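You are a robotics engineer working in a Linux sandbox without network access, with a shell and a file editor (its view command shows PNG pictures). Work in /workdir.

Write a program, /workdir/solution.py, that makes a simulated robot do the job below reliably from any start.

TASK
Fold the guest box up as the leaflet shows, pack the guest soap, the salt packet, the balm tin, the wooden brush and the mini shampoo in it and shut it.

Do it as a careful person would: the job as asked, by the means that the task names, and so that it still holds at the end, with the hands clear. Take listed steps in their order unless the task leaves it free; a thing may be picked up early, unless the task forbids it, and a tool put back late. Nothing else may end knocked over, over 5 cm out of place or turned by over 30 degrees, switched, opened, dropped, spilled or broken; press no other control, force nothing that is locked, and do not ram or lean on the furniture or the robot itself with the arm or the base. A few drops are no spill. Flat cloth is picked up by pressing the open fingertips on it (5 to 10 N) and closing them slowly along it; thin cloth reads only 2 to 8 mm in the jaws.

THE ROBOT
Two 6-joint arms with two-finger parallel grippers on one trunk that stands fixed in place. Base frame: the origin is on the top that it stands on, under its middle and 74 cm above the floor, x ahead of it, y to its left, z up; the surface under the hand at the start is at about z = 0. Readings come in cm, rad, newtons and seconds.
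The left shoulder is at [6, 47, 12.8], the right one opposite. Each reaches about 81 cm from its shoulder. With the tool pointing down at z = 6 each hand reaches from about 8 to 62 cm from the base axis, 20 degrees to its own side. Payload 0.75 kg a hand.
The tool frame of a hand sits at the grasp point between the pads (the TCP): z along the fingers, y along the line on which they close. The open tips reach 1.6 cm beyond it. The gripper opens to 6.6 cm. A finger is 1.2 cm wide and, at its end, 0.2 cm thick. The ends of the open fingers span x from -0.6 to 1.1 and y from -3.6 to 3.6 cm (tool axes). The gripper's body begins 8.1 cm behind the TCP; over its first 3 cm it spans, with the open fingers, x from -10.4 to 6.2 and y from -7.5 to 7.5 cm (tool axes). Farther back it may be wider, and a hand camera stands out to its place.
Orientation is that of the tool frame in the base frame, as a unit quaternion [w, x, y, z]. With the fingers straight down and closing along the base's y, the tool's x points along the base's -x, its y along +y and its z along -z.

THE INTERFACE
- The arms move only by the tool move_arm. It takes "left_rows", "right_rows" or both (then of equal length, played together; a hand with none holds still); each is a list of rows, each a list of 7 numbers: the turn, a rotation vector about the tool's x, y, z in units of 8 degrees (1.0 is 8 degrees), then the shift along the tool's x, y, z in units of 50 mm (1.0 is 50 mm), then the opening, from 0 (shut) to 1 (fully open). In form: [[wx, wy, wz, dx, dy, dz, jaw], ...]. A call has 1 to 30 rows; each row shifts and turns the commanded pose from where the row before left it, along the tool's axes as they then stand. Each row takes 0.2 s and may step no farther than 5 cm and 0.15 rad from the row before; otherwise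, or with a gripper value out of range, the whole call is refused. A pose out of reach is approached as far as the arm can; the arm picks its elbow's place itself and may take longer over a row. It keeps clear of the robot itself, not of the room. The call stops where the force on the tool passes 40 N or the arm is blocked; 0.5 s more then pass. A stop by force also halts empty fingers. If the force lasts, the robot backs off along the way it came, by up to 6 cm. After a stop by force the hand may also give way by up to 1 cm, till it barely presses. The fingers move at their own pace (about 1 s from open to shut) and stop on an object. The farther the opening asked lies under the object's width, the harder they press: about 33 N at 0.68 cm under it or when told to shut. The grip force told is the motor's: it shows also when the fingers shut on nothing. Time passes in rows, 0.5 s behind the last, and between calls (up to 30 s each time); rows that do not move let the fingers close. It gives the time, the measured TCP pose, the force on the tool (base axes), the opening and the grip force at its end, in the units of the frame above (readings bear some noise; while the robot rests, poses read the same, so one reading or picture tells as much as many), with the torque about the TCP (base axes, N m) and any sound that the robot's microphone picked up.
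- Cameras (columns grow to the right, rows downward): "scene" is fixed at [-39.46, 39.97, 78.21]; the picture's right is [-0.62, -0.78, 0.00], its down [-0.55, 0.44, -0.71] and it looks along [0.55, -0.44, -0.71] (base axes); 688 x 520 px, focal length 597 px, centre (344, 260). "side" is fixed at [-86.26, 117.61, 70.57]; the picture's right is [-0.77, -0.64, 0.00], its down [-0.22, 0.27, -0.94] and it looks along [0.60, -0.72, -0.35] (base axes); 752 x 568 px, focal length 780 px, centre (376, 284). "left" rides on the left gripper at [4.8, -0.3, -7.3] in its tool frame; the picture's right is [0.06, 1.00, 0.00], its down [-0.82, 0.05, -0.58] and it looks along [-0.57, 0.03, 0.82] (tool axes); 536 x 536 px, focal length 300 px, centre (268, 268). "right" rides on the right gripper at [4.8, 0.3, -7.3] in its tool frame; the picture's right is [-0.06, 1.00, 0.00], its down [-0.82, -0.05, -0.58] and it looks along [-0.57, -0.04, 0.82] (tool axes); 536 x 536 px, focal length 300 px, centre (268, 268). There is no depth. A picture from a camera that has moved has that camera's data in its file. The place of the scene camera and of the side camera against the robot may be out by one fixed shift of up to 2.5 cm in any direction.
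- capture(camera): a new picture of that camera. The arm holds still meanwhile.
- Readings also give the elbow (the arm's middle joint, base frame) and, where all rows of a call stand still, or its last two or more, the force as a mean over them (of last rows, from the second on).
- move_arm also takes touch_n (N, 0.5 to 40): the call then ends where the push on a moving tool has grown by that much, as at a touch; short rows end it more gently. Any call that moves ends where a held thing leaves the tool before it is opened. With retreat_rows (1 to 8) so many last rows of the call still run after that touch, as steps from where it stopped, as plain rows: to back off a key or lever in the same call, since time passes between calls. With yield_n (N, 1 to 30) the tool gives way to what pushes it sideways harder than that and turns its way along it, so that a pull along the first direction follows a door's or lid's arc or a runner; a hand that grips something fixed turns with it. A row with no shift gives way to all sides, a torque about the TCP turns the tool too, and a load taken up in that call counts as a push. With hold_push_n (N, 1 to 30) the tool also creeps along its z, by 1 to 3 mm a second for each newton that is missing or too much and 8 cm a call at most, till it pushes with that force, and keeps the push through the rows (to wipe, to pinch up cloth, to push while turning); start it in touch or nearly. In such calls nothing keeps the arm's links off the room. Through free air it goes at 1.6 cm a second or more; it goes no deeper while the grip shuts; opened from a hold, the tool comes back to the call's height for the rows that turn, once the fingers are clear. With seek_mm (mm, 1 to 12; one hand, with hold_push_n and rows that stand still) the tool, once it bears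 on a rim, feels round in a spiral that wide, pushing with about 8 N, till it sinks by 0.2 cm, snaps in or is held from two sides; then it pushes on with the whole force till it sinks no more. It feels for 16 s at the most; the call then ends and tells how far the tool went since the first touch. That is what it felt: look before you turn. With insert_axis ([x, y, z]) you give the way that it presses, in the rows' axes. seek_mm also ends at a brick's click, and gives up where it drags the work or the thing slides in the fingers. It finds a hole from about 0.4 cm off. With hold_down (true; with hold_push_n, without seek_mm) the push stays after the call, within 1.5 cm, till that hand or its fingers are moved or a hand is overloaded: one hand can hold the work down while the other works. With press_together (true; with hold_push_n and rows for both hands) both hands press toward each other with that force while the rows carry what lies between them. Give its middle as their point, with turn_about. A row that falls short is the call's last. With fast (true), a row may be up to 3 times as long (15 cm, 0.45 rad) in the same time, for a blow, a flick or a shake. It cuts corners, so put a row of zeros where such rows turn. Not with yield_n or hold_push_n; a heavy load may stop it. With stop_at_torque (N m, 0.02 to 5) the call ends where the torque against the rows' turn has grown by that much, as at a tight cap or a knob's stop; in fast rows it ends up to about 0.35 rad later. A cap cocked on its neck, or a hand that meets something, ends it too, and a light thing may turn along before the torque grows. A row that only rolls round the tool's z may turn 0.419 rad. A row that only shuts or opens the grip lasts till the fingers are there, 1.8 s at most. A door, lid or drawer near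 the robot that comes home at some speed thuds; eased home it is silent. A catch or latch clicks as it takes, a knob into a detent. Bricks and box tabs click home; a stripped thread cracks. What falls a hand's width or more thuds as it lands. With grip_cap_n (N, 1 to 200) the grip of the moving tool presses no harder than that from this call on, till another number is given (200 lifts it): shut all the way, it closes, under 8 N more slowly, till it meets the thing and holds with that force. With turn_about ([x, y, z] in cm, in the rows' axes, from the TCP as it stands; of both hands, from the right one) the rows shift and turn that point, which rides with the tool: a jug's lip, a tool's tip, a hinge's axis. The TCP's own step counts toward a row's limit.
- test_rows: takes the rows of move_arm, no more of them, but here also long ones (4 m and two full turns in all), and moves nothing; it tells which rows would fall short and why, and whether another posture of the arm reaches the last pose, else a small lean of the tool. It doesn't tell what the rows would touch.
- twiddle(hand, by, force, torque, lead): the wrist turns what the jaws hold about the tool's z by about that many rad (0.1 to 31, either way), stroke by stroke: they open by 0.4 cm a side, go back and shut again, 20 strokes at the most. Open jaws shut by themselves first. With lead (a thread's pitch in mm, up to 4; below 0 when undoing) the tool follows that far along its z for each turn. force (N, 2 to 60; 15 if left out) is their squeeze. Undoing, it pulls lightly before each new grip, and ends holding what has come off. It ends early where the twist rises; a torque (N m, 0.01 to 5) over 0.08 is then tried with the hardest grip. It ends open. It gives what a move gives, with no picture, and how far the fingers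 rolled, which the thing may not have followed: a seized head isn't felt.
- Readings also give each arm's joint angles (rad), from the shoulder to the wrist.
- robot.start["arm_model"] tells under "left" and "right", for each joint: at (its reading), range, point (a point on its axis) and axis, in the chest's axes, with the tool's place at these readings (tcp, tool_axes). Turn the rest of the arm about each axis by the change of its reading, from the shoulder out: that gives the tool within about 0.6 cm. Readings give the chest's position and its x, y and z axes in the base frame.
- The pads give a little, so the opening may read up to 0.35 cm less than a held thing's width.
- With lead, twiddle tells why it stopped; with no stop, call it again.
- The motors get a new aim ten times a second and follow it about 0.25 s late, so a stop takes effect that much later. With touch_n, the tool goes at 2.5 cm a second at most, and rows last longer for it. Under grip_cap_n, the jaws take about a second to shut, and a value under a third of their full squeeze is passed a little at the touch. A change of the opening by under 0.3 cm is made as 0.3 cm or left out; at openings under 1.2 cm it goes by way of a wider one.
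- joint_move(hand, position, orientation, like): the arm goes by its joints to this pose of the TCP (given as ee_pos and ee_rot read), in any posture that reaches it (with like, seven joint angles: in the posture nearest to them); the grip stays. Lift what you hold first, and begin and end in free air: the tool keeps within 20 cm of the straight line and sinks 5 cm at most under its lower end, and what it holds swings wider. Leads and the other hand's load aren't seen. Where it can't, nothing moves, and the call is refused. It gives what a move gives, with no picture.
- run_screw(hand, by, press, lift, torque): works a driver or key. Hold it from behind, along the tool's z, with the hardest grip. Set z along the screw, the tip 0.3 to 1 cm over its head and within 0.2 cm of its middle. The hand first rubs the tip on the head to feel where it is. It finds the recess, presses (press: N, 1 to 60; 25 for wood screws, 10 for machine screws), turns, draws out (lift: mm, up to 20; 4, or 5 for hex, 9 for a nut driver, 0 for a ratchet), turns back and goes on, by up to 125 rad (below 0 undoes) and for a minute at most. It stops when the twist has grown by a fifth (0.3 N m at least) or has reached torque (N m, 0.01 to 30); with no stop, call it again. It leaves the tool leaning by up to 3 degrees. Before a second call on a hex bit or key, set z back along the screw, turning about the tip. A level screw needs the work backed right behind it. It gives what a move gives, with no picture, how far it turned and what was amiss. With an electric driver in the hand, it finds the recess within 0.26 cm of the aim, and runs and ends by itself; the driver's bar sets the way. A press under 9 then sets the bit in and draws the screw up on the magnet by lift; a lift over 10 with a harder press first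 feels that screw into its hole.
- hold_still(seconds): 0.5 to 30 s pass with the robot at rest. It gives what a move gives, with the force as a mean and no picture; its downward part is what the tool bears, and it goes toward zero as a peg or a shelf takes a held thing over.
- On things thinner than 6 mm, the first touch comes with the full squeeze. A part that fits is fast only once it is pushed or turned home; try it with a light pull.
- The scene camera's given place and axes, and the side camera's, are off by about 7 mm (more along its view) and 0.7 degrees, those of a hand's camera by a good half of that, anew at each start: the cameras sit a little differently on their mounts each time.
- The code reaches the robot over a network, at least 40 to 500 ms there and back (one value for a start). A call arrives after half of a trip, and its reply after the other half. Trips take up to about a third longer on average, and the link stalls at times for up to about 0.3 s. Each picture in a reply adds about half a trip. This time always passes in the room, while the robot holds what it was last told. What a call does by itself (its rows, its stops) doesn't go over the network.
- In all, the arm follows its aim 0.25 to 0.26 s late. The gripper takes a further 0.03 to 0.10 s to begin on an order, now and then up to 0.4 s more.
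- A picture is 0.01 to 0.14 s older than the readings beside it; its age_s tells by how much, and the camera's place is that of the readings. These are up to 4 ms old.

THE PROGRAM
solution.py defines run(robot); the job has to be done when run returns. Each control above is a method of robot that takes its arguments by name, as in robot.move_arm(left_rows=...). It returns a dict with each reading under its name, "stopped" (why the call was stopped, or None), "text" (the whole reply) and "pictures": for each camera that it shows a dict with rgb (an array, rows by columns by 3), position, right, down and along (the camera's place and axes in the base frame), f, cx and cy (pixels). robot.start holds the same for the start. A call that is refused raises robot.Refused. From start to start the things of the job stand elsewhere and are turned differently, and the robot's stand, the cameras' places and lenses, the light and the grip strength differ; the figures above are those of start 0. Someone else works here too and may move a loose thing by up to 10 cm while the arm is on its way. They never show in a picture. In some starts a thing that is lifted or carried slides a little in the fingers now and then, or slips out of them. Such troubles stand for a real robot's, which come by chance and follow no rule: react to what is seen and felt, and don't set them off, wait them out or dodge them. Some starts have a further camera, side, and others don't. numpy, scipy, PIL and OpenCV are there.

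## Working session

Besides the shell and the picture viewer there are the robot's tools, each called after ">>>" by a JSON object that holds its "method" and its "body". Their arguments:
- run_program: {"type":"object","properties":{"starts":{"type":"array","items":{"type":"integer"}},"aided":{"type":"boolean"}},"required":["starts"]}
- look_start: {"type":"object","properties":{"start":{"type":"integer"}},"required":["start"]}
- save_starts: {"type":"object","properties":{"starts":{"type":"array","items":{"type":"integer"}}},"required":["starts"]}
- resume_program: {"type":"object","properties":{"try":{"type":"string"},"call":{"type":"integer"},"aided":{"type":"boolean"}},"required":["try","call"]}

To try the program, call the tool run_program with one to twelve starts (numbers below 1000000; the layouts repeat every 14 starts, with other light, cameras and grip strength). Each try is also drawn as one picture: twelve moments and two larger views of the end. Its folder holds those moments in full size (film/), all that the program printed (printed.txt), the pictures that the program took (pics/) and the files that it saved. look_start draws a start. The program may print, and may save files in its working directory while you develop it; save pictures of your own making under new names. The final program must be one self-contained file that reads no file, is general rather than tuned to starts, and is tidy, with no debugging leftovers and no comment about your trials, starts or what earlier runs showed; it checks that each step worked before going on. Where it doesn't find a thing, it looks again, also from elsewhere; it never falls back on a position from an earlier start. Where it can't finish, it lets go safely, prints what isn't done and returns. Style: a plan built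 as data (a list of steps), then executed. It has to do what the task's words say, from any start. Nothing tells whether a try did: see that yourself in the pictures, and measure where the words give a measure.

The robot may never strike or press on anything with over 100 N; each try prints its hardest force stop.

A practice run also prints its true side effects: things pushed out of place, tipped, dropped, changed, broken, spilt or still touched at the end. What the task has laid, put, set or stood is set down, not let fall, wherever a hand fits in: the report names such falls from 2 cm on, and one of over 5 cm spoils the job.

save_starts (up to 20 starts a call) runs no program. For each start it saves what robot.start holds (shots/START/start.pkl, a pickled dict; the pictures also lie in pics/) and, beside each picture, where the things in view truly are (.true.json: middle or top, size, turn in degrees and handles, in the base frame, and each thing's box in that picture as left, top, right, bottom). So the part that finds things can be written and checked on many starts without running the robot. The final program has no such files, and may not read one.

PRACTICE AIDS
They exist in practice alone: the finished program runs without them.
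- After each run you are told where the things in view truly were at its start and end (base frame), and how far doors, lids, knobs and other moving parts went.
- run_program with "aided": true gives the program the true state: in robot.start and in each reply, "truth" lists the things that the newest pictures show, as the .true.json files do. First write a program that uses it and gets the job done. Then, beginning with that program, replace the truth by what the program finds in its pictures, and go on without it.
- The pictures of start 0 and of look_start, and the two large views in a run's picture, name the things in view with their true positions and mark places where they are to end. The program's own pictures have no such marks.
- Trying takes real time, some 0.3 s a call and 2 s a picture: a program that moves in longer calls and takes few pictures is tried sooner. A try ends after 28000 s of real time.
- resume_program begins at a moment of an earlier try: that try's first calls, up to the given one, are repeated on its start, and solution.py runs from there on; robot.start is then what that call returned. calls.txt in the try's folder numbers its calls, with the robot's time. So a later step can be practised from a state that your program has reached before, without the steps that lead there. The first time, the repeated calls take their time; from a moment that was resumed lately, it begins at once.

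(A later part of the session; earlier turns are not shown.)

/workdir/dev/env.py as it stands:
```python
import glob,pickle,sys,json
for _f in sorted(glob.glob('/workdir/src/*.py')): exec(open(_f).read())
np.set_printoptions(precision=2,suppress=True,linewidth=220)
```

```bash
cd /workdir && cat src/c_model.py src/e_job.py src/f_steps3.py; cat dev/mk; cat dev/dbg.py; cat tmp/x.py
```

```text
# ---------------------------------------------------------------- the box

CARD = 0.3
WALL = 5.31                             # from the base's creases to the top of the walls


class Panel:
    """A panel of the flat blank. Its first and last corner lie on the crease that joins it to its parent."""

    def __init__(self, parent, corners, cut):
        self.parent, self.cut = parent, cut     # cut: the corners at which a cut edge begins
        self.corners = np.c_[corners, np.full(len(corners), CARD / 2)]
        middle = (self.corners[0] + self.corners[-1]) / 2
        across = unit(np.cross(self.corners[-1] - self.corners[0], Z))
        outward = across * np.sign((self.corners.mean(0) - middle) @ across)
        self.crease = Pose(middle, turn(Z, heading(outward)))
        self.width = ((self.corners - middle) @ outward).max()


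def blank_panels():
    def strip(parent, near, far, cut=(0, 2)):
        return Panel(parent, [near, far, far * vec(-1, 1), near * vec(-1, 1)], cut)

    panels = {"base": strip(None, (9.64, -9.15), (9.64, 9.15), ()),
              "front": strip("base", (9.64, -9.15), (9.64, -14.46)),
              "rim": strip("front", (9.37, -14.46), (9.37, -15.13)),
              "inner": strip("rim", (9.37, -15.13), (9.08, -20.25), (0, 1, 2)),
              "back": strip("base", (9.64, 9.15), (9.64, 14.48)),
              "lid": strip("back", (9.2, 14.48), (9.2, 31.77), ()),
              "flap": strip("lid", (8.68, 31.77), (7.53, 36.2), (0, 1, 2))}
    for side, mirror in (("right ", vec(1, 1)), ("left ", vec(-1, 1))):
        wall = [(9.64, -8.83), (14.95, -8.83), (14.95, 8.83), (9.64, 8.83)] * mirror
        ear = [(14.76, 8.83), (14.76, 12.8), (13.73, 14.83), (9.9, 14.83), (9.9, 8.83)] * mirror
        wing = [(9.2, 14.99), (10.42, 15.36), (11.81, 16.71), (12.86, 18.32), (13.68, 19.97), (13.68, 29.22),
                (9.2, 31.03)] * mirror
        panels[side + "wall"] = Panel("base", wall, (1,))
        panels[side + "back ear"] = Panel(side + "wall", ear, (0, 1))
        panels[side + "front ear"] = Panel(side + "wall", ear * (1, -1), (0, 1))
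        panels[side + "wing"] = Panel("lid", wing, range(6))
    return panels


PANELS = blank_panels()


class Box:
    """The state of the box: the base's place (x, y, yaw) and the angle of each crease."""

    def __init__(self, place, angles=None):
        self.place = vec(*place)
        self.pose = on_table(*place)
        self.angles = dict.fromkeys(PANELS, 0.0) | (angles or {})
        self.angles["rim"] = self.angles["inner"]       # the rim's two creases are taken to bend alike
        self.frames = {None: self.pose}

    def frame(self, name):
        """The transform that takes a panel from the flat blank to where it is now."""
        if name not in self.frames:
            panel, angle = PANELS[name], self.angles[name]
            parent = self.frame(panel.parent)
            self.frames[name] = parent @ hinged(panel.crease.p, -panel.crease.R[:, 1], angle) if angle else parent
        return self.frames[name]

    def crease(self, name, shift=(0, 0)):
        """A frame on a panel's crease, shifted from its middle: x points out over the unfolded panel, z up."""
        return self.frame(PANELS[name].parent) @ PANELS[name].crease.shifted((*shift, 0))

    def patches(self, eye):
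        """The polygons to be seen from a point, with their colour: 1 for printed faces, 0 for cut edges."""
        faces, edges = [], []
        for name, panel in PANELS.items():
            corners, normal = self.frame(name) @ panel.corners, self.frame(name).R[:, 2]
            skin = normal * np.copysign(CARD / 2, (eye - corners[0]) @ normal)
            faces.append((corners + skin, 1))
            if normal[2] < 0.8:
                both = np.vstack([corners + skin, corners[::-1] - skin])
                edges += [(both[[k, k + 1, -k - 2, -k - 1]], 0) for k in panel.cut if min(corners[k:k + 2, 2]) > 2]
        return faces + edges


# ---------------------------------------------------------------- the robot and what it knows

PARKED = {"left": vec(-0.9, -0.55, 1.55, 0, 1.9, 0), "right": vec(0.9, -0.55, 1.55, 0, 1.9, 0)}


class Job:
    def __init__(self, robot):
        self.arms = Arms(robot)
        self.box = None
        self.doubt = {}                 # the creases that have been worked since the last look, with their ranges
        self.scene_camera = None
        self.rear = None                # the x of the table's rear edge
        self.surveys = []               # the pictures for the calibration
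        self.attempt = 0                # how often the present step has failed
        self.overview = {}              # TopViews of the table, by the spot looked at

    def picture(self, name):
        view = View(name, self.arms.robot.capture(camera=name)["pictures"][name], self.arms.arm.get(name))
        if name == "scene" and self.scene_camera:
            view.camera = self.scene_camera
        return view

    def move(self, hand, *way, **options):
        if not self.arms.move({hand: way}, **options):
            raise Failure(f"the {hand} arm was stopped")

    def fly(self, hand, pose, jaw=WAIT):
        self.move(hand, jaw, *self.arms.route(hand, pose))

    def parked(self, hand):
        return joint_travel(self.arms[hand].wanted, PARKED[hand]) < 0.2

    def park(self, hand):
        if not self.parked(hand):
            self.fly(hand, self.arms[hand].model.pose(PARKED[hand]))

    def expect_card(self, hand):
        if not 0.08 < self.arms[hand].gap < 1.4:
            raise Failure(f"the {hand} hand missed the card")

    def better_side(self, hand, poses):
        """The side (1 or -1) for the hand's camera on which poses(side) leave the arm the most room."""
        def room(side):
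            postures = np.array([self.arms[hand].model.joints(pose) for pose in poses(side)])
            return min(10 * (postures - JOINT_LOW).min(), 10 * (JOINT_HIGH - postures).min(),
                       10 * (3 - abs(np.diff(postures, axis=0)).max()), *(self.arms.clearance(hand, q) for q in postures))

        return max((1, -1), key=room)

    def view_from(self, hand, place, target, tops=range(0, 360, 20)):
        """A picture of a target from a place, or from as near to that as there is room."""
        shifts = sorted(product(range(-16, 17, 4), range(-16, 17, 4), (0, 6)), key=np.linalg.norm)
        choices = ([looking(hand, vec(*shift) + place, target, turn(Z, top) @ X) for top in tops] for shift in shifts)
        self.move(hand, FULL_GAP, *self.arms.route(hand, self.arms.nearest(hand, choices)), WAIT, WAIT)
        return self.picture(hand)

    def assume(self, angles):
        self.box = Box(self.box.place, self.box.angles | angles)

    def look(self, spot=(0, 0), spread=1.5):
        """Measure the box's place, and the angles that are in doubt, from over a spot in its frame."""
        target = self.box.pose @ (*spot, 0)
        height = max(26, self.box.crease("flap").p[2] + 16)
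        views = [self.view_from("right", target + height * Z, target), self.picture("scene")]
        self.box, self.doubt = fit_box(views, self.box, self.doubt, spread), {}

    def withdraw(self, hand):
        """Set down or let go what the hand holds, and draw the hand back."""
        arm = self.arms[hand]
        self.arms.move({hand: [UNLOAD]})
        if arm.gap > 1.8 and arm.squeeze > 5 and arm.jaw == 0:
            self.arms.move({hand: [arm.goal.shifted(Z * (0.7 - arm.goal.p[2]))]}, pace=0.3, touch_n=10)
        back = arm.goal @ Pose(-5 * Z)
        way = takewhile(arm.reaches, (back, back.shifted(5 * Z))) if arm.goal.p[2] < 14 else ()
        self.arms.move({hand: [min(FULL_GAP, arm.gap + 1.5), WAIT, WAIT, *way]}, grip_cap_n=200)
        self.arms.anchor(hand)

    def recover(self):
        """After a step has failed: free the hands and look anew."""
        for hand in HANDS[::-1]:
            self.withdraw(hand)
        for hand in HANDS:
            self.park(hand)
        if self.box is None or not (self.doubt or any(self.box.angles.values())):
            self.box = find_blank(self.picture("scene"))
        else:
            self.box = fit_box([self.picture("scene")], self.box, self.doubt, spread=4)
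            self.look()


# ---------------------------------------------------------------- shutting

LID_RANGES = {"back": (0, 93), "lid": (0, 95)}


class Lid:
    """Poses for the open right hand at the lid's edge. Angles are the lid's against the table: 180 is shut."""

    gap = 6.5

    def __init__(self, box):
        self.crease = Crease(box.crease("back", (-1, 0)), 1)
        self.angle = box.angles["back"] + box.angles["lid"]
        self.tucked = self.angle > 168

    def under(self, angle, back=None, play=0.0):
        """The outer finger lies against the lid's printed face."""
        tilt = min(157 - angle, 50)
        back = back or min(angle * 0.8 if angle < 50 else angle - 10, 90)
        tip = on_panel(5.33, back) + on_panel(17.44, angle, 0.15 + play) - on_panel(2.2, max(angle, 90 - tilt))
        return self.crease.outer(tip, tilt, self.gap)

    def over(self, angle, out, down=2.3):
        """The outer finger lies on the lid; the inner one is out beyond its edge and down along the flap."""
        slope = angle + np.degrees(np.arcsin((down + 0.2) / self.gap))
        return self.crease.inner(5.33 * Z + on_panel(17.29 + out, angle, -down), 180 - slope, self.gap)


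def swing_lid(job):
    """Swing the lid over till its flap hangs above the front wall. The left hand steadies the box."""
    lid = Lid(job.box)
    steady = job.box.pose @ Pose((3.0, -8.82, 3.2), axes(-Z * cos(40) - X * sin(40), X))
    touch = 0.15 + 2.3 / np.tan(np.radians(job.box.angles["flap"]))
    job.doubt |= LID_RANGES
    if lid.tucked:
        return
    if lid.angle > 121:
        job.fly("right", lid.over(lid.angle - 25, 3), lid.gap)
        job.move("right", lid.over(lid.angle - 10, 2), lid.over(min(lid.angle, 156), 1.5))
    else:
        approach = [lid.crease.outer(vec(x, 0, z), tilt, lid.gap) for x, z, tilt in ((27.5, 9, 20), (27.5, 2, 40), (24.5, -1, 50))]
        if lid.angle > 12:
            first = lid.under(lid.angle, job.box.angles["back"], 0.9)
            approach = [first @ Pose(-7 * Z), first]
        job.fly("right", approach[0], lid.gap)
        job.fly("left", steady.shifted(7 * Z), 4.0)
        job.move("left", steady, 0.0, WAIT, WAIT)
        job.move("right", *approach[1:], *map(lid.under, np.arange(120, lid.angle - 1, -5)[::-1]))
        job.move("right", lid.over(122, 3), lid.over(122, touch - 0.4), pace=1.0)
        job.arms.rest(4)
        job.move("left", 3.0, WAIT, WAIT, steady @ Pose(-12 * Z))
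    angles = np.linspace(np.clip(lid.angle, 124, 156), 156, 9)
    job.move("right", *(lid.over(angle, touch - (156 - angle) / 80) for angle in angles))


def tuck_flap(job):
    """Bend the flap in behind the front wall and lower the lid. The left hand backs the box."""
    lid, box = Lid(job.box), job.box.pose
    if lid.tucked:
        job.fly("right", lid.over(165, 0.7, 0.0), lid.gap)
        return
    back, R = box.R @ Y, axes(-Z * cos(30) - X * sin(30), Y)
    stop = box @ Pose((-1, 10.6, 4.2), R)
    way = [box @ Pose(p, R) for p in ((21, -4, 12), (17, 4, 10), (10, 6, 8.5), (6, 9.5, 7.5), (1, 11.6, 6))]
    if job.parked("left"):
        job.fly("left", way[0])
    job.move("left", 0.0, *way, stop.shifted(0.8 * back), stop, WAIT)
    for out, force in ((0.8, 0), (0.1, 3), (-0.5, 5)):
        job.arms.move({"right": [lid.over(156, out + 0.3), (lid.over(156, out), Load(force * back)), WAIT],
                       "left": [Load(-force * back)]})
    for angle in (162, 167, 171):
        job.move("right", lid.over(angle - 2, -0.5), lid.over(angle, -0.5), WAIT)
    job.arms.move({"right": [(lid.over(171, 0.6, 2.2), UNLOAD), lid.over(172, 0.8, 1.5), WAIT], "left": [UNLOAD]})
    job.move("left", stop.shifted(0.8 * back), *way[:0:-1])
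    job.move("right", lid.over(174, 0.7, 0.8))


def press_lid(job):
    lid = Lid(job.box)
    for angle, down in ((177, 0.0), (181, -0.4), (182, -0.6)):
        job.move("right", lid.over(angle - 1, 0.7, down + 0.2), lid.over(angle, 0.7, down), WAIT)
    job.arms.rest(8)
    job.move("right", job.arms["right"].goal.shifted(12 * Z))
    job.park("left")
    job.assume({"back": 90, "lid": 90, "flap": 88})
    del job.doubt["back"]
    job.look()
    if Lid(job.box).angle < 174:
        job.doubt |= LID_RANGES
        raise Failure("the lid does not stay shut")


#!/usr/bin/env python3
"""mk [run:step[:first] ...] [--last N] [--loud a,b] [-x file]"""
import sys,glob,pickle,base64,zlib,argparse,py_compile
p=argparse.ArgumentParser(); p.add_argument('runs',nargs='*'); p.add_argument('--last',type=int,default=99); p.add_argument('--loud',default=''); p.add_argument('-x')
a=p.parse_args()
s=''.join(open(f).read() for f in sorted(glob.glob('/workdir/src/*.py')))+open('/workdir/dev/dbg.py').read()+f'LAST={a.last}; LOUD=[{a.loud}]\n'
for r in a.runs:
    run,step,*first=r.split(':'); step=int(step)
    b=pickle.load(open(f'/workdir/runs/{run}/states.pkl','rb'))[step]; n=pickle.loads(b)['n']
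    t=[float(l.split()[1]) for l in open(f'/workdir/runs/{run}/calls.txt') if l.split()[0]==str(n)]
    s+=f'STATES.append(({t[0]},{int(first[0]) if first else step%100},{base64.b64encode(zlib.compress(b))!r}))\n'; print('resume',run,'call',n,t)
if a.x: s+=open(a.x).read()
open('/workdir/solution.py','w').write(s); py_compile.compile('/workdir/solution.py',doraise=True)
import pickle, builtins, os, traceback, time, base64, zlib
np.set_printoptions(precision=2,suppress=True,linewidth=220)
_log=open('log.txt','w')
def log(*a): builtins.print(*a,file=_log,flush=True)
def print(*a): log('  >>',*a,f'#{SPY[0].n}',SPY[0].state()); builtins.print(*a)
SPY=[None]
def fm(v,n=1): return ' '.join(f'{x:.{n}f}' for x in v)
LOC={'back wall':(0,9.15),'front wall':(0,-9.15),'right side':(9.64,0),'left side':(-9.64,0)}
TN={'right side':'right wall','left side':'left wall','front wall':'front','wall top':'rim','inner wall':'inner','back wall':'back','lid flap':'flap','right lid wing':'right wing','left lid wing':'left wing'}
AB={'right wall':'RS','left wall':'LS','front':'FW','rim':'WT','inner':'IW','back':'BW','lid':'L','flap':'LF','right wing':'RW','left wing':'LW','right back ear':'RBE','left back ear':'LBE','right front ear':'RFE','left front ear':'LFE'}
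class Spy:
    def __init__(s,robot,n=0):
        s.r=robot; s.start=robot.start; s.Refused=robot.Refused; s.n=n; s.T={}; s.seen=set(); s.note(robot.start)
    def note(s,r,fresh=True):
        if fresh: s.seen=set()
        for t in r.get('truth') or []: s.T[t['name']]=t; s.seen.add(t['name'])
    def pose(s):
        t=s.T['guest box']; a=[(0,0)]; b=[t['centre'][:2]]
        for n in s.seen:
            if n[10:] in LOC: a.append(LOC[n[10:]]); b.append(s.T[n]['pivot'][:2])
        if len(a)<3: return vec(*b[0],t['yaw'])
        if 'guest box' not in s.seen: a,b=a[1:],b[1:]
        a=np.array(a)@[1,1j]; b=np.array(b)@[1,1j]; th=np.angle(((b-b.mean())*np.conj(a-a.mean())).sum()); c=b.mean()-a.mean()*np.exp(1j*th)
        return vec(c.real,c.imag,np.degrees(th))
    def angles(s): return {TN.get(n[10:],n[10:]):s.T[n]['now'] for n in sorted(s.seen) if 'now' in s.T[n]}
    def state(s):
        if 'guest box' not in s.T: return ''
        t=s.T['guest box']; A=s.angles(); old=s.__dict__.setdefault('old',{})
        ch=[n for n in A if abs(A[n]-old.get(n,0))>1.2]; old.update({n:A[n] for n in ch})
        return (f"| {fm(s.pose())} "+(f"tilt {t['tilt']} " if t['tilt'] else '') if 'guest box' in s.seen else '| ')+' '.join(f"{AB[n]}={A[n]:.0f}" for n in ch)
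    def __getattr__(s,name):
        def call(**kw):
            try: r=getattr(s.r,name)(**kw)
            except s.r.Refused as e: log('   REFUSED',name,str(e)[:200]); raise
            s.n+=1
            if name=='test_rows':
                if 'short' in r['text']: log('     test',r['text'][22:75])
                return r
            s.note(r,name!='capture')
            if name!='capture':
                extra=[l for l in r['text'].split('\n') if not l.startswith(('time','left_','right_','chest','left joints','right joints','stops so far'))]
                if extra: log(f'   !! #{s.n}',[e[:170] for e in extra])
            return r
        return call
_move=Arms.move
VERBOSE=[]; FRAME=[Pose()]
def _logged(s,ways,*a,**k):
    ok=_move(s,ways,*a,**k); F=FRAME[0].inverse()
    for i,h in enumerate(ways if VERBOSE or not ok else []):
        A=s[h]
        log(f"  #{s.robot.n} {h[0]} at",fm(F@A.pose.p),'err',fm(F.R@(A.pose.p-A.goal.p)),'F',fm(F.R@A.force,0),'gap',A.gap,round(s.reply[h+'_grasp_force']),s.robot.state() if i==0 else '')
    return ok
Arms.move=_logged
_picture=Job.picture
def _saved(job,name):
    v=_picture(job,name); spy=job.arms.robot
    cv2.imwrite(f'c{spy.n:03d}_{name}.png',v.rgb[...,::-1])
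    META[spy.n]=dict(name=name,f=v.f,c=v.centre,p=v.camera.p,R=v.camera.R,q=getattr(v,'q',None),T={n:spy.T[n] for n in spy.seen},all=dict(spy.T),G=GAUGE[0],place=spy.pose() if 'guest box' in spy.T else None,angles=spy.angles(),box=job.box and (job.box.place,job.box.angles))
    return v
META={}; GAUGE=[vec(0,0,0)]
Job.picture=_saved
def flat(P): return vec(*P.p[:2],heading(P.R[:,0]))
def compare(job):
    spy=job.arms.robot
    if not job.box: return ''
    if 'guest box' not in spy.T: return 'est '+fm(job.box.place)+' '+' '.join(f'{AB[n]}={a:.0f}' for n,a in job.box.angles.items() if abs(a)>1 and not 86<a<93)
    A=spy.angles()
    return 'd '+fm(flat((on_table(*GAUGE[0])@on_table(*spy.pose())).inverse()@job.box.pose),2)+' '+' '.join(f'{AB[n]}{job.box.angles[n]-A[n]:+.0f}' for n in A if n!='rim' and abs(job.box.angles[n]-A[n])>2.5)+' '+spy.state()
def plain(o):
    if isinstance(o,Pose): return ('Pose',o.p,o.R)
    if isinstance(o,Box): return ('Box',o.place,o.angles)
    if isinstance(o,dict): return {k:plain(v) for k,v in o.items()}
    return o
def rich(o):
    if isinstance(o,tuple) and len(o) and isinstance(o[0],str) and o[0] in ('Pose','Box'): return globals()[o[0]](*o[1:])
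    if isinstance(o,dict): return {k:rich(v) for k,v in o.items()}
    return o
def dump(job):
    return dict(job=plain({k:v for k,v in job.__dict__.items() if k not in ('arms','surveys','overview')}),obst=job.arms.obstacles,G=GAUGE[0],n=job.arms.robot.n,T=job.arms.robot.T,
        arms={h:dict(values=A.model.values,sent=A.sent,wanted=A.wanted,trend=A.trend,jaw=A.jaw,load=None if A.load is UNLOAD else (A.load.force,A.load.point)) for h,A in job.arms.arm.items()})
def restore(job,d):
    job.__dict__.update(rich(d['job'])); job.arms.obstacles=d['obst']|{'robot':ROBOT_SHAPE}|({'wall':wall_shape(job.rear+TABLE_DEPTH)} if job.rear else {}); GAUGE[0]=d['G']; spy=job.arms.robot; spy.n=d['n']
    if spy.T: spy.T=d['T']|spy.T
    for h,a in d['arms'].items():
        A=job.arms[h]; A.model=Calibration(h,a['values']); A.sent,A.wanted,A.trend,A.jaw=a['sent'],a['wanted'],a['trend'],a['jaw']; A.load=UNLOAD if a['load'] is None else Load(*a['load'])
        job.arms.anchor(h)
def after(name,note):
    f=globals()[name]
    def g(job,*a,**k):
        r=f(job,*a,**k); log('   ',name,f'#{job.arms.robot.n}',note(job,r,*a)); return r
    globals()[name]=g
    for _,acts in PLAN: acts[:]=[tuple(g if e is f else e for e in s) for s in acts]
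def thing_truth(job,th,frame=None):
    t=job.arms.robot.T.get(th.name)
    if not t: return ''
    e=flat((frame or job.box.pose).inverse()@on_table(*GAUGE[0])@on_table(*t['centre'][:2],t['yaw']))
    return f"true {fm(e[:2])} {wrap(e[2],180):.0f}"+(f" tilt {t['tilt']} z {t['centre'][2]}" if t['tilt'] else '')
after('prise',lambda job,r,*a:compare(job))
after('locate',lambda job,r,th,*a:f"{r[0]} {fm(r[1])} "+thing_truth(job,th,on_table(*r[1])))
after('carry',lambda job,r,h,th,lying,take,put:f"z {fm(take.R[2],2)} n{len(r)} "+thing_truth(job,th))
after('nudge',lambda job,r,h,th,*a:thing_truth(job,th,Pose()))
STATES=[]; STATE=None; FIRST=0; LAST=99; LOUD=()
class Enough(Exception): pass
_recover=Job.recover
def _rec(job): _recover(job); log('   recovered',f'#{job.arms.robot.n}',compare(job))
Job.recover=_rec
_run=run; _init=Job.__init__
def _init2(job,robot):
    _init(job,robot); JOB.append(job)
    if STATE: restore(job,pickle.loads(zlib.decompress(base64.b64decode(STATE))))
Job.__init__=_init2; JOB=[]; FRAMES={}
def run(robot):
    global FIRST,STATE
    if STATES: _,FIRST,STATE=min(STATES,key=lambda e:abs(e[0]-robot.start['time']))
    spy=SPY[0]=Spy(robot); S={}; begun=[]
    def wrapped(k,action):
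        def act(job,*a):
            if k<FIRST and not begun: return
            begun.append(k); S[k+100*(begun.count(k)-1)]=pickle.dumps(dump(job)); VERBOSE[:]=[1]*(k in LOUD); n=spy.n
            if k>LAST: raise Enough
            FRAME[0]=job.box.crease(FRAMES[k]) if k in FRAMES else job.box.pose if k in LOUD else Pose()
            action(job,*a)
            if action is calibrate and 'guest box' in spy.T: GAUGE[0]=flat(job.box.pose@on_table(*spy.pose()).inverse()); log('  gauge',fm(GAUGE[0],2),round(job.rear,1),[len(m[0]) for v,m in job.surveys[-1][1]])
            if spy.n>n: log(f"{k} #{spy.n} {action.__name__[:10]}",*[getattr(e,'name',e) for e in a if isinstance(e,(str,Thing))],compare(job))
        return act
    k=0
    for _,acts in PLAN:
        for i,(f,*a) in enumerate(acts): acts[i]=(wrapped(k,f),*a); k+=1
    try: _run(spy); S[99]=pickle.dumps(dump(JOB[0])); log('END',round(JOB[0].arms.reply['time']))
    except Enough: pass
    except Exception: log(traceback.format_exc())
    pickle.dump(S,open('states.pkl','wb')); pickle.dump(META,open('meta.pkl','wb'))
_tuck=tuck_flap; _swing=swing_lid; HIT=[]
_rest=Arms.rest
def kind(job): return int(abs(job.arms.robot.start['left_ee_pos'][0])*100+0.5)%4
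def swing_lid(job):
    def rest(s,t):
        _rest(s,t)
        if kind(job)==1 and not HIT: HIT.append(1); raise Failure('INJECTED at 122')
    Arms.rest=rest
    try: _swing(job)
    finally: Arms.rest=_rest
    if kind(job)==2 and not HIT: HIT.append(1); raise Failure('INJECTED at 156')
PLAN[-2][1][0]=(swing_lid,)
```

```bash
cd /workdir && for d in runs/111_* runs/114_*; do echo "$d: $(grep -E '^(7|8|23|26) ' $d/log.txt | sed -E 's/#[0-9]+ square_up //; s/ d [-0-9. ]+//; s/\| [-0-9.]+ [-0-9.]+ [-0-9.]+//' | tr '\n' ';')"; done; cat runs/114_start53/log.txt | cut -c1-200 | head -70
```

```text
runs/111_start28: 7 right wallRBE+11 RFE+11  RBE=-11 RFE=-11 RS=88;8 left wallLBE+11 LFE+11 RBE+11 RFE+11  LBE=-11 LFE=-11 LS=87;23 right wing RW=92;26 left wing LW=93;
runs/111_start32: 7 right wallRBE+15 RFE+14  RBE=-15 RFE=-14 RS=89;8 left wallLBE+11 LFE+10 RBE+15 RFE+14  LBE=-11 LFE=-10 LS=87;23 right wing RW=97;26 left wing LW=94;
runs/111_start34: 7 right wallRBE+14 RFE+14  RBE=-14 RFE=-14 RS=88;8 left wallLBE+11 LFE+10 RBE+14 RFE+14  LBE=-11 LFE=-10 LS=87;23 right wing RW=94;26 left wing LW=96;
runs/111_start36: 7 right wallRBE+13 RFE+13  RBE=-13 RFE=-13 RS=88;8 left wallLBE+12 LFE+11 RBE+13 RFE+13  LBE=-12 LFE=-11 LS=87;23 right wingRW-3  RW=91;26 left wingRW-3  LW=90;
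runs/111_start38: 7 right wallRBE+11 RFE+11  RBE=-11 RFE=-11 RS=86;8 left wallLBE+10 LFE+10 RBE+11 RFE+11  LBE=-10 LFE=-10 LS=87;23 right wing RW=93;26 left wing LW=92;
runs/111_start39: 7 right wallRBE+12 RFE+12  RBE=-12 RFE=-12 RS=88;8 left wallLBE+10 LFE+10 RBE+12 RFE+12  LBE=-10 LFE=-10 LS=87;23 right wing RW=94;26 left wingLW-3  LW=94;
runs/114_start30: 7 right wallRBE+14 RFE+14  RBE=-14 RFE=-14 RS=88;8 left wallLBE+9 LFE+9 RBE+14 RFE+14  LBE=-9 LFE=-9 LS=87;23 right wing RW=93;26 left wing LW=93;
runs/114_start33: 7 right wallRBE+14 RFE+14  RBE=-14 RFE=-14 RS=88;8 left wallLBE+13 LFE+13 RBE+14 RFE+14  LBE=-13 LFE=-13 LS=88;23 right wing RW=92;26 left wing LW=93;
runs/114_start35: 7 right wallRBE+12 RFE+12  RBE=-12 RFE=-12 RS=88;8 left wallLBE+12 LFE+11 RBE+12 RFE+12  LBE=-12 LFE=-11 LS=88;23 right wing RW=94;26 left wing LW=92;
runs/114_start37: 7 right wallRBE+10 RFE+10  RBE=-10 RFE=-10 RS=86;8 left wallLBE+11 LFE+11 RBE+10 RFE+10  LBE=-11 LFE=-11 LS=87;23 right wing RW=94;26 left wing LW=93;
runs/114_start40: 7 right wallRBE+9 RFE+9  RBE=-9 RFE=-9 RS=86;8 left wallLBE+13 LFE+12 RBE+9 RFE+9  LBE=-13 LFE=-12 LS=88;23 right wingRW-3  RW=91;26 left wingLW-3 RW-3  LW=94;
runs/114_start41: 7 right wallRBE+11 RFE+11  RBE=-11 RFE=-11 RS=86;8 left wallLBE+15 LFE+14 RBE+11 RFE+11  LBE=-15 LFE=-14 LS=89;23 right wing RW=93;26 left wing LW=93;
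runs/114_start42: 7 right wallRBE+10 RFE+9  RBE=-10 RFE=-9 RS=86;8 left wallLBE+10 LFE+10 RBE+10 RFE+9  LBE=-10 LFE=-10 LS=87;23 right wing RW=90;26 left wing LW=90;
runs/114_start43: 7 right wallRBE+11 RFE+11  RBE=-11 RFE=-11 RS=87;8 left wallLBE+11 LFE+11 RBE+11 RFE+11  LBE=-11 LFE=-11 LS=87;23 right wing RW=93;26 left wing LW=96;
runs/114_start46: 7 right wallRBE+14 RFE+13  RBE=-14 RFE=-13 RS=88;8 left wallLBE+9 LFE+9 RBE+13  LBE=-9 LFE=-9 LS=86;23 right wing RW=91;26 left wing LW=94;
runs/114_start50: 7 right wallRBE+14 RFE+13  RBE=-14 RFE=-13 RS=88;8 left wallLBE+11 LFE+11 RBE+14 RFE+13  LBE=-11 LFE=-11 LS=87;23 right wing RW=94;26 left wing LW=93;
runs/114_start52: 7 right wallRBE+13 RFE+13  RBE=-13 RFE=-13 RS=88;8 left wallLBE+13 LFE+13 RBE+13 RFE+13  LBE=-13 LFE=-13 LS=88;23 right wing RW=89;26 left wing LW=96;
runs/114_start53: 7 right wallRBE+6 RFE+6  RBE=-6 RFE=-6 RS=85;8 left wallLBE+11 LFE+11 RBE+6 RFE+6  LBE=-11 LFE=-11 LS=88;
0 #5 clear_view d 1.83 -0.09 0.67  | 5.6 -18.9 -25.4 
  gauge 1.22 -0.24 0.01 -7.5 [71, 135, 108, 141, 139]
1 #19 calibrate d -0.00 0.00 0.00  | 5.6 -18.9 -25.4 
2 #29 drag_blank d 0.26 -0.29 -0.11  | -1.1 -25.0 -25.5 
  gauge 0.98 -0.10 -0.03 -7.5 [114, 97, 110, 160, 163, 142, 104, 141]
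3 #51 calibrate d 0.00 0.00 -0.00  | -1.1 -25.0 -25.5 
4 #62 fold_rear_ d 0.13 -0.26 -0.18  | -1.3 -25.2 -25.5 LS=79
5 #68 tow_by_sid d -0.06 -0.20 -0.15  | 3.4 -20.5 5.3 LS=77
    prise #81 d -0.04 -0.14 0.39 RS-5 | 2.5 -20.5 4.0 RS=8
   !! #89 ['stopped in row 9 (right hand): the force on the tool passed its limit at 40 N (the readings are from after the stop); the commanded pose is now the measured one']
  #89 r at 14.7 -20.0 1.7 err 0.0 0.0 0.0 F 1 2 8 gap 6.36 0 | 1.5 -20.5 3.2 RS=13
  >> stand both side walls up: the right arm was stopped #89 | 1.5 -20.5 3.2 
   recovered #100 d -0.04 -0.16 0.50 RS-5 | 1.6 -20.5 3.1 
5 #106 tow_by_sid d 0.04 -0.02 0.03 RS-5 | 3.4 -19.9 5.6 
   !! #114 ['stopped in row 9 (right hand): the force on the tool passed its limit at 40 N (the readings are from after the stop); the commanded pose is now the measured one']
  #114 r at 15.6 -19.0 1.6 err 0.0 0.0 0.0 F -1 -0 -0 gap 5.36 0 | 2.7 -19.8 5.2 RS=17
  >> stand both side walls up: the right arm was stopped #114 | 2.7 -19.8 5.2 
   recovered #125 d -0.04 -0.03 0.35 RS-6 | 2.6 -19.8 5.0 
5 #131 tow_by_sid d 0.04 -0.04 0.03 RS-6 | 3.8 -20.3 6.4 
    prise #143 d -0.09 -0.13 0.22 RS-14 | 2.5 -20.4 4.9 RS=34
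    prise #155 d -0.05 -0.09 0.27  | 1.7 -20.3 5.2 RS=49
6 #155 start_fold right wall d -0.05 -0.09 0.27  | 1.7 -20.3 5.2 
7 #163 square_up right wall d 0.09 -0.25 0.12 RBE+6 RFE+6 | 0.1 -20.4 4.4 RBE=-6 RFE=-6 RS=85
8 #171 square_up left wall d 0.11 -0.23 0.15 LBE+11 LFE+11 RBE+6 RFE+6 | 1.5 -20.0 5.8 LBE=-11 LFE=-11 LS=88
9 #177 hold_flap d 0.10 -0.32 0.18 LBE+11 LFE+11 RBE+6 | 1.5 -19.9 5.8 
10 #185 square_up right back ear d -0.03 -0.11 0.62 RFE+6 | 1.6 -19.9 6.0 RBE=90
11 #194 square_up left back ear d 0.06 -0.15 -0.12 LFE+11 | 1.7 -19.9 6.4 LBE=90
12 #202 square_up left front ear d 0.12 -0.11 0.19  | 1.3 -20.0 5.5 LFE=88
13 #210 square_up right front ear d -0.07 -0.04 0.31 LFE+3 | 1.8 -19.9 6.1 RFE=88
14 #213 let_go d -0.05 -0.02 0.15 LFE+3 | 1.8 -19.9 6.3 
15 #219 tow_by_sid d 0.01 -0.09 0.51 LFE+3 | 13.7 -16.4 13.8 
16 #227 hold_base d -0.02 0.02 0.62 LFE+3 | 13.8 -16.5 13.7 
17 #242 raise_fron d -0.11 -0.03 0.15  | 13.8 -16.4 14.0 IW=5 WT=7
   !! #245 ['stopped in row 5 (right hand): the force on the tool passed its limit at 42 N (the readings are from after the stop); the commanded pose is now the measured one']
  #245 r at 17.8 -23.5 4.8 err 0.0 0.0 0.0 F 2 0 2 gap 3.38 5 | 13.8 -16.4 14.0 FW=91 IW=47 LFE=96 LS=89 RFE=100 WT=56
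  >> roll the front wall over the ears and lock it: the right arm was stopped #245 | 13.8 -16.4 14.0 
   recovered #257 d 0.02 -0.04 0.49 FW+4 IW+6 | 13.6 -15.5 14.1 FW=50 IW=23 LFE=88 RFE=88 WT=39
15 #263 tow_by_sid d 0.02 -0.13 0.69 FW+5 IW+6 LFE+3 | 13.9 -16.7 13.4 
16 #271 hold_base d 0.03 -0.05 0.89 FW+5 IW+6 LFE+3 | 13.9 -16.8 13.2 
   !! #275 ['stopped in row 11 (right hand): the force on the tool passed its limit at 40 N (the readings are from after the stop); the commanded pose is now the measured one']
  #275 r at 17.6 -24.0 2.1 err 0.0 0.0 0.0 F -0 2 0 gap 4.18 30 | 13.9 -16.8 13.2 FW=81 IW=118 RFE=96 RS=92 WT=6
  >> roll the front wall over the ears and lock it: the right arm was stopped #275 | 13.9 -16.8 13.2 
   recovered #287 d 0.03 -0.11 -0.36 IW-23 LFE+3 | 13.8 -16.5 13.8 FW=50 IW=64 RFE=88 RS=85 WT=21
16 #296 hold_base d 0.03 -0.07 -0.06 IW-23 LFE+3 | 13.8 -16.5 13.5 
18 #303 roll_over d -0.03 -0.21 -0.06 IW-30 | 13.8 -16.4 13.5 FW=52 IW=71 WT=30
  >> roll the front wall over the ears and lock it: the front wall does not stay up #317 | 13.9 -16.3 13.8 
   recovered #329 d 0.01 -0.10 -0.04 IW-24 LFE+3 | 13.9 -16.3 13.5 FW=48
16 #337 hold_base d 0.00 -0.07 -0.20 IW-24 LFE+3 | 13.9 -16.3 13.7 
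   !! #341 ['stopped in row 18 (right hand): the held thing left the tool; the commanded pose is now the measured one']
18 #346 roll_over d -0.03 -0.27 -0.17 FW-3 IW-26 | 13.9 -16.1 13.6 FW=52 IW=72
  >> roll the front wall over the ears and lock it: the front wall does not stay up #359 | 13.9 -16.0 13.5 FW=49
   recovered #371 d 0.03 -0.08 0.07 FW+3 IW-24 LFE+3 | 13.9 -16.0 13.4 
16 #379 hold_base d 0.06 -0.01 -0.17 FW+3 IW-24 LFE+3 | 13.9 -16.1 13.7 
   !! #383 ['stopped in row 18 (right hand): the held thing left the tool; the commanded pose is now the measured one']
18 #388 roll_over d 0.00 -0.21 -0.12 IW-25 | 13.9 -15.9 13.6 FW=52
  >> roll the front wall over the ears and lock it: the front wall does not stay up #402 | 13.9 -15.9 13.7 FW=50
  >> Not done: roll the front wall over the ears and lock it; fold the lid's right wing; fold the lid's left wing and its flap; tow the box to where both hands reach in; pack the guest soap; pack the 
END 1080
```

```bash
cd /workdir && for s in 30 33 42 46; do echo "== $s"; sed -n '/^16 /,/^19 /p' runs/114_start$s/log.txt | cut -c1-170; done; cat dev/gripcheck.py; cat dev/off.py
```

```text
== 30
16 #191 hold_base d -0.01 0.27 0.73  | 14.7 -16.4 15.3 
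  >> roll the front wall over the ears and lock it: the right hand missed the card #218 | 14.6 -16.2 15.4 
   recovered #230 d 0.07 0.13 0.16  | 14.6 -16.1 15.4 
16 #239 hold_base d 0.08 0.23 0.12  | 14.6 -16.2 15.4 
17 #255 raise_fron d 0.09 0.11 -0.07  | 14.6 -16.0 15.7 IW=4 WT=13
18 #261 roll_over d 0.07 0.06 -0.01 FW-45 IW-94 | 14.6 -15.9 15.6 FW=90 IW=100 LFE=90 WT=79
   !! #267 ['heard: click, click']
19 #275 lock_front d 0.06 0.08 0.81  | 14.6 -15.9 15.6 IW=90 LS=89 WT=89
== 33
16 #195 hold_base d 0.03 -0.00 0.35 RFE+3 | 13.6 -17.1 14.6 
  >> roll the front wall over the ears and lock it: the right hand missed the card #221 | 13.6 -17.0 14.9 
   recovered #233 d 0.01 -0.14 0.15 LFE+3 RFE+3 | 13.6 -17.0 14.8 
16 #240 hold_base d 0.03 -0.06 0.15 LFE+3 RFE+3 | 13.6 -17.0 14.8 
  >> roll the front wall over the ears and lock it: the right hand missed the card #266 | 13.6 -16.9 14.8 
   recovered #278 d 0.03 -0.08 -0.17 LFE+3 RFE+3 | 13.6 -16.8 14.9 
16 #285 hold_base d 0.07 0.05 -0.02 LFE+3 RFE+3 | 13.6 -17.0 14.8 
  >> roll the front wall over the ears and lock it: the right hand missed the card #311 | 13.6 -16.9 14.8 
   recovered #323 d 0.02 -0.11 -0.04 LFE+3 RFE+4 | 13.6 -16.9 14.9 
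16 #330 hold_base d 0.02 -0.04 0.07 LFE+3 RFE+4 | 13.6 -16.9 14.8 
17 #361 raise_fron d 0.02 -0.11 -0.09 RFE+3 | 14.1 -16.6 18.1 IW=6 WT=7
   !! #366 ['heard: click, click']
18 #367 roll_over d 0.04 -0.11 -0.29 FW-47 IW-93 | 14.1 -16.6 18.3 FW=90 IW=99 LFE=90 RFE=90 RS=90 WT=80
19 #380 lock_front d 0.09 0.00 0.42  | 14.1 -16.6 18.3 IW=91 LS=90 WT=88
== 42
16 #181 hold_base d 0.02 -0.07 0.29  | 14.7 -16.4 13.2 
17 #197 raise_fron d -0.05 -0.18 -0.39  | 14.8 -16.2 13.6 IW=4 WT=5
   !! #200 ['stopped in row 4 (right hand): the force on the tool passed its limit at 46 N (the readings are from after the stop); the commanded pose is now the measured 
  #200 r at 17.5 -23.9 5.1 err 0.0 0.0 0.0 F 0 2 4 gap 3.25 1 | 14.8 -16.2 13.6 FW=90 IW=18 LFE=94 RFE=97 WT=68
  >> roll the front wall over the ears and lock it: the right arm was stopped #200 | 14.8 -16.2 13.6 
   recovered #212 d 0.04 -0.06 -0.08 FW+3 IW+12 | 14.1 -14.0 13.8 FW=50 IW=9 LFE=88 RFE=89 WT=36
15 #218 tow_by_sid d 0.00 -0.09 -0.11 FW+3 IW+12 | 14.9 -16.6 12.8 
16 #225 hold_base d 0.01 -0.13 -0.20 FW+3 | 14.9 -16.6 12.9 
   !! #228 ['stopped in row 18 (right hand): the held thing left the tool; the commanded pose is now the measured one']
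18 #233 roll_over d -0.02 -0.27 -0.21 FW-37 IW-81 | 14.9 -16.4 12.9 FW=90 IW=102 LS=89 WT=77
   !! #240 ['heard: click, click']
19 #248 lock_front d 0.07 -0.08 0.15  | 14.9 -16.4 12.9 IW=92 RS=89 WT=88
== 46
16 #172 hold_base d -0.03 -0.05 0.13  | 14.6 -17.0 14.2 
17 #187 raise_fron d 0.13 -0.13 -0.47 IW+3 | 15.2 -16.8 17.4 IW=3 WT=10
   !! #190 ['stopped in row 4 (right hand): the force on the tool passed its limit at 42 N (the readings are from after the stop); the commanded pose is now the measured 
  #190 r at 18.6 -23.9 4.9 err 0.0 0.0 0.0 F 0 2 4 gap 3.24 1 | 15.2 -16.8 17.5 FW=90 IW=26 LFE=94 RFE=90 WT=70
  >> roll the front wall over the ears and lock it: the right arm was stopped #190 | 15.2 -16.8 17.5 
   recovered #202 d 0.10 -0.05 -0.34 FW+4 IW+10 | 15.1 -16.6 17.4 FW=50 IW=12 LFE=89 RFE=88 WT=38
15 #208 tow_by_sid d 0.04 -0.11 0.22 FW+4 IW+10 | 14.9 -16.8 13.2 
16 #214 hold_base d 0.02 -0.02 0.34 FW+4 | 14.9 -16.9 13.1 
   !! #219 ['heard: click, click']
18 #220 roll_over d 0.04 -0.10 0.17 FW-36 IW-76 | 14.9 -16.8 13.2 FW=90 IW=99 RS=90 WT=80
19 #234 lock_front d 0.10 0.03 -0.04  | 15.0 -16.8 13.5 IW=90 LS=89 WT=89
exec(open('/workdir/dev/off.py').read())
import json,glob
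SHOW=0
for s in range(14):
    job=offline('110_start26',30)
    st=pickle.load(open(f'/workdir/shots/{s}/start.pkl','rb')); v=View('scene',st['pictures']['scene'])
    job.rear=-14 if s==12 else -9
    job.arms.obstacles['leaflet']=leaflet_shape(find_leaflet([v])); job.arms.obstacles['wall']=wall_shape(job.rear+71)
    for h in HANDS: A=job.arms[h]; A.model=Calibration(h); A.q=A.wanted=A.sent=PARKED[h]
    T={}
    for f in glob.glob(f'/workdir/shots/{s}/pics/*.true.json'):
        d=json.load(open(f)); d=d if isinstance(d,list) else d.get('things',d)
        for t in d: T[t['name']]=t
    dx=-5*(s==12); D=[(54+dx,37,3.2,10.6),(55+dx,-54,4,11),(56+dx,-64,4,23)]
    out=[]
    for _,acts in PLAN:
        if acts[0][0].__name__!='pack': continue
        _,th,slot=acts[0]
        if th.name not in T: out.append(th.name[-5:]+' ?'); continue
        t=T[th.name]; lying=on_table(*t['centre'][:2],t['yaw']); goal=job.box.pose@Pose((*slot,0)); h='left' if lying.p[1]>-7 else 'right'
        g=next(iter(grips(job,h,th,lying,goal)),None)
        if not g: out.append(th.name[-5:]+' NUDGE'); continue
        q=job.arms[h].model.joints(g[0]); S=arm_shape(h,q)
        dd=min(np.hypot(max(0,np.hypot(x-a,y-b)-r),max(0,z-hh))-rr for x,y,z,rr in S for a,b,r,hh in D)
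        try:
            job.view_from=lambda hand,place,target,tops=range(0,360,20),job=job: job.move(hand,*job.arms.route(hand,job.arms.nearest(hand,([looking(hand,vec(*shift)+place,target,turn(Z,top)@X) for top in tops] for shift in sorted(product(range(-16,17,4),range(-16,17,4),(0,6)),key=np.linalg.norm)))))
            job.view_from(h,(*lying.p[:2],23),(*lying.p[:2],1)); S=arm_shape(h,job.arms[h].q)
            dv=min(np.hypot(max(0,np.hypot(x-a,y-b)-r),max(0,z-hh))-rr for x,y,z,rr in S for a,b,r,hh in D)
            job.fly(h,g[0].shifted(8*Z)); job.fly(h,g[1].shifted(7.5*Z)); job.park(h); e=''
        except Failure as p: e=' '+str(p)
        out.append(f"{th.name[-5:]} t{np.degrees(np.arccos(min(1,-g[0].R[2,2]))):.0f} c{job.arms.clearance(h,q):.1f}"+(f" D{dd:.1f}/{dv:.1f}" if min(dd,dv)<8 else '')+e)
    print(s,' | '.join(out))
exec(open('/workdir/dev/env.py').read())
import os; os.chdir('/workdir/tmp'); exec(open('/workdir/dev/dbg.py').read()); os.chdir('/workdir')
log=print=builtins.print
Arms.move=_move
class Dummy:
    def __init__(s): s.start=pickle.load(open('/workdir/shots/0/start.pkl','rb')); s.T={}; s.n=0
def offline(run,step):
    """A job whose moves are only planned."""
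    job=Job(Dummy()); Arms.anchor=lambda s,h,aim=None:None; Arms.rest=lambda s,t:None
    d=pickle.loads(pickle.load(open(f'/workdir/runs/{run}/states.pkl','rb'))[step]); restore(job,d); job.arms.robot.T=d['T']
    for A in job.arms.arm.values(): A.q=A.wanted
    def move(s,ways,pace=3.0,**k):
        for h,w in ways.items():
            A=s[h]; tr=A.track(w,pace); c=[s.clearance(h,q) for q,_,_ in tr]
            for st in tr: A.aims_to(*st)
            A.q=A.wanted; A.gap=max(A.jaw,0.2); Q=np.array([q for q,_,_ in tr])
            if min(c)<0.5 or SHOW: print('  ',h,len(tr),'to',A.goal.p,'clear %.1f'%min(c),'joint margin %.2f'%min((Q-JOINT_LOW).min(),(JOINT_HIGH-Q).min()))
        return True
    Arms.move=move
    return job
SHOW=1
def load_view(run,n):
    m=pickle.load(open(f'/workdir/runs/{run}/meta.pkl','rb'))[n]
    rgb=cv2.imread(f"/workdir/runs/{run}/c{n:03d}_{m['name']}.png")[...,::-1].copy(); R=m['R']
    v=View(m['name'],dict(rgb=rgb,f=m['f'],cx=m['c'][0],cy=m['c'][1],position=m['p'],right=R[:,0],down=R[:,1],along=R[:,2])); v.meta=m; v.q=m['q']; return v
```

```bash
cd /workdir && cat src/d_vision2.py; grep -n "def wall_shape" -A8 src/d_vision.py; grep -n "^def \|^class \|^[A-Z_]* =" src/d_vision.py
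```

```text
# ---------------------------------------------------------------- the things to pack

CELL = 0.1
TABLE_GRID = np.dstack(np.mgrid[-17:66:CELL, -72:68:CELL])


class TopView:
    """A view redrawn as a map of the plane in which the things' tops lie."""

    def __init__(self, view, height=2.1):
        pixels = view.pixels(np.dstack([TABLE_GRID, np.full(TABLE_GRID.shape[:2], height)]))
        colour = cv2.remap(view.smooth, (pixels - 0.5).astype(np.float32), None, cv2.INTER_LINEAR)
        red, self.light, blue = cv2.split(np.log(colour + 12))
        self.red, self.blue = red - self.light, blue - self.light
        robot = cv2.erode((np.maximum(red, blue) < 4.3).astype(np.uint8), np.ones((9, 9)))
        self.shown = 1 - cv2.dilate(robot, np.ones((15, 15)))


# Each of these gives two maps: the first is high just inside a thing's outline, the second low just outside it.

def patch(mask):
    return [cv2.morphologyEx(mask, cv2.MORPH_CLOSE, np.ones((11, 11)))] * 2


def purple(top):
    return patch(ramp(top.blue, 0.1, 0.3) * ramp(top.red, 0, 0.2))


def green(top):
    return patch(ramp(top.red, -0.05, -0.2) * ramp(top.blue, 0, -0.15))


def yellow(top):
    return patch(ramp(top.red + top.blue, -0.45, -0.7) * ramp(top.red, -0.05, 0.05))


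def white_in_pink(top):
    bluish = ramp(top.blue, -0.35, -0.2) * ramp(top.blue, 0.35, 0.2)
    white = bluish * ramp(abs(top.red), 0.3, 0.2) * ramp(top.light, 4.6, 4.9)
    return white, 1 - cv2.dilate(bluish * ramp(top.red, 0.14, 0.26), np.ones((5, 5)))


def pale_wood(top):
    """The brush has the table's colour, but is lighter than the shade around it."""
    wood = (top.blue < -0.15) & (top.red > 0) & (top.red + top.blue > -0.6)
    return wood * top.light / 0.35, top.light / 0.35


class Thing:
    """A thing to pack: its top's size, how that shows, and how far inside and outside the outline to look."""

    def __init__(self, name, length, width, look, inside=-0.3, outside=1.4):
        self.name, self.width, self.look = name, width, look
        self.round, self.wide = length == width, width > 4
        if self.round:
            normals = np.array([(cos(angle), sin(angle)) for angle in range(0, 360, 15)])
            points = normals * width / 2
        else:
            normals = np.repeat([(1, 0), (0, 1), (-1, 0), (0, -1)], 6, axis=0)
            along = normals[:, ::-1] * np.tile(np.linspace(-0.75, 0.75, 6), 4)[:, None]
            points = (normals + along) * (length / 2, width / 2)
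        self.inside, self.outside = points + inside * normals, points + outside * normals

    def match(self, maps, cells, yaw):
        """For each cell of the maps, how well (up to 1) all four sides of the outline show around it."""
        inside, outside = (cells[:, None] + np.round(points @ turn(Z, -yaw)[:2, :2] / CELL).astype(int)
                           @ (TABLE_GRID.shape[1], 1) for points in (self.inside, self.outside))
        weights = [shown.take(inside) for _, _, shown in maps]
        contrast = sum(np.clip(high.take(inside) - low.take(outside), -1, 1) * weight
                       for (high, low, _), weight in zip(maps, weights))
        sides = (contrast / (0.1 + sum(weights))).reshape(-1, 4, 6).mean(2)
        return (sides.mean(1) + sides.min(1)) / 2

    def find(self, tops, around=(0, 0), reach=99, apart_from=()):
        """The place (x, y, yaw) within reach of a point that looks most like the thing, and how much it does."""
        maps = [(*self.look(top), top.shown) for top in tops]
        yaws = np.arange(0, 180, 6)
        for stride, tie in ((3, 0), (1, 0.04)):
            grid = TABLE_GRID[::stride, ::stride]
            near = np.all((abs(grid - around) < reach) & (grid > TABLE[0, :2]) & (grid < TABLE[2, :2]), axis=2)
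            for spot in apart_from:
                near &= np.linalg.norm(grid - spot, axis=2) > 5
            cells = stride * np.argwhere(near) @ (TABLE_GRID.shape[1], 1)
            scores = np.array([self.match(maps, cells, yaw) for yaw in yaws])
            turns, places = np.argwhere(scores >= scores.max() - tie)[:None if tie else 1].T
            around, yaw = TABLE_GRID.reshape(-1, 2)[cells[places]].mean(0), yaws[turns].mean()
            reach, yaws = 1, yaw + np.arange(-15, 16)
        return vec(*around, yaw), scores.max()


SOAP = Thing("guest soap", 7.5, 5.0, purple)
SALT = Thing("salt packet", 6.0, 4.2, green)
TIN = Thing("balm tin", 5.0, 5.0, white_in_pink, -1.0, -0.2)
BRUSH = Thing("wooden brush", 8.2, 3.0, pale_wood, -0.3, 0.2)
SHAMPOO = Thing("mini shampoo", 6.8, 3.4, yellow)


122:def wall_shape(x):
123-    """One vast sphere for the wall behind the table."""
124-    return vec(x + 1e4, 0, 0, 1e4)
125-
126-
127-def leaflet_shape(pose):
128-    """Spheres on the leaflet's two slopes."""
129-    section = np.vstack([np.linspace((0, 0, 0), (13.5, 0, 26.5), 11), np.linspace((14, 0, 24), (19.3, 0, 0), 7)])
130-    points = np.vstack([section + y * Y for y in np.linspace(-21, 21, 15)])
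3:def ramp(values, low, high):
7:def sample(image, pixels):
11:class View:
50:def climb(score, guess, spread, rounds=18):
62:def box_support(views, box):
66:def fit_box(views, box, ranges=None, spread=1.5, rounds=18):
85:def find_blank(view):
92:TABLE = np.array([(-9.5, -64, 0), (59, -64, 0), (59, 60, 0), (-9.5, 60, 0)])
93:TABLE_DEPTH = 71
94:LEAFLET_FACE = np.array([(0, -21, 0), (0, 21, 0), (13.5, 21, 26.5), (13.5, -21, 26.5)])
97:def find_rear_edge(view):
106:def paper(view):
111:def find_leaflet(views):
122:def wall_shape(x):
127:def leaflet_shape(pose):
136:OUTLINE = np.array([
144:def outline_samples(spacing=0.5):
160:def card_edges(view, pixels, normals, span):
174:def match_blank(view, blank):
199:def outline_misfit(view, camera, match):
204:FINGER_CORNERS = np.array([(0.5, -3.34, 0), (0.5, 3.34, 0)])
207:def fingertip_pixels(views):
222:def fit_calibration(surveys, models):
243:def fit_camera(view, blank, match):
254:def looking(hand, place, target, top):
```

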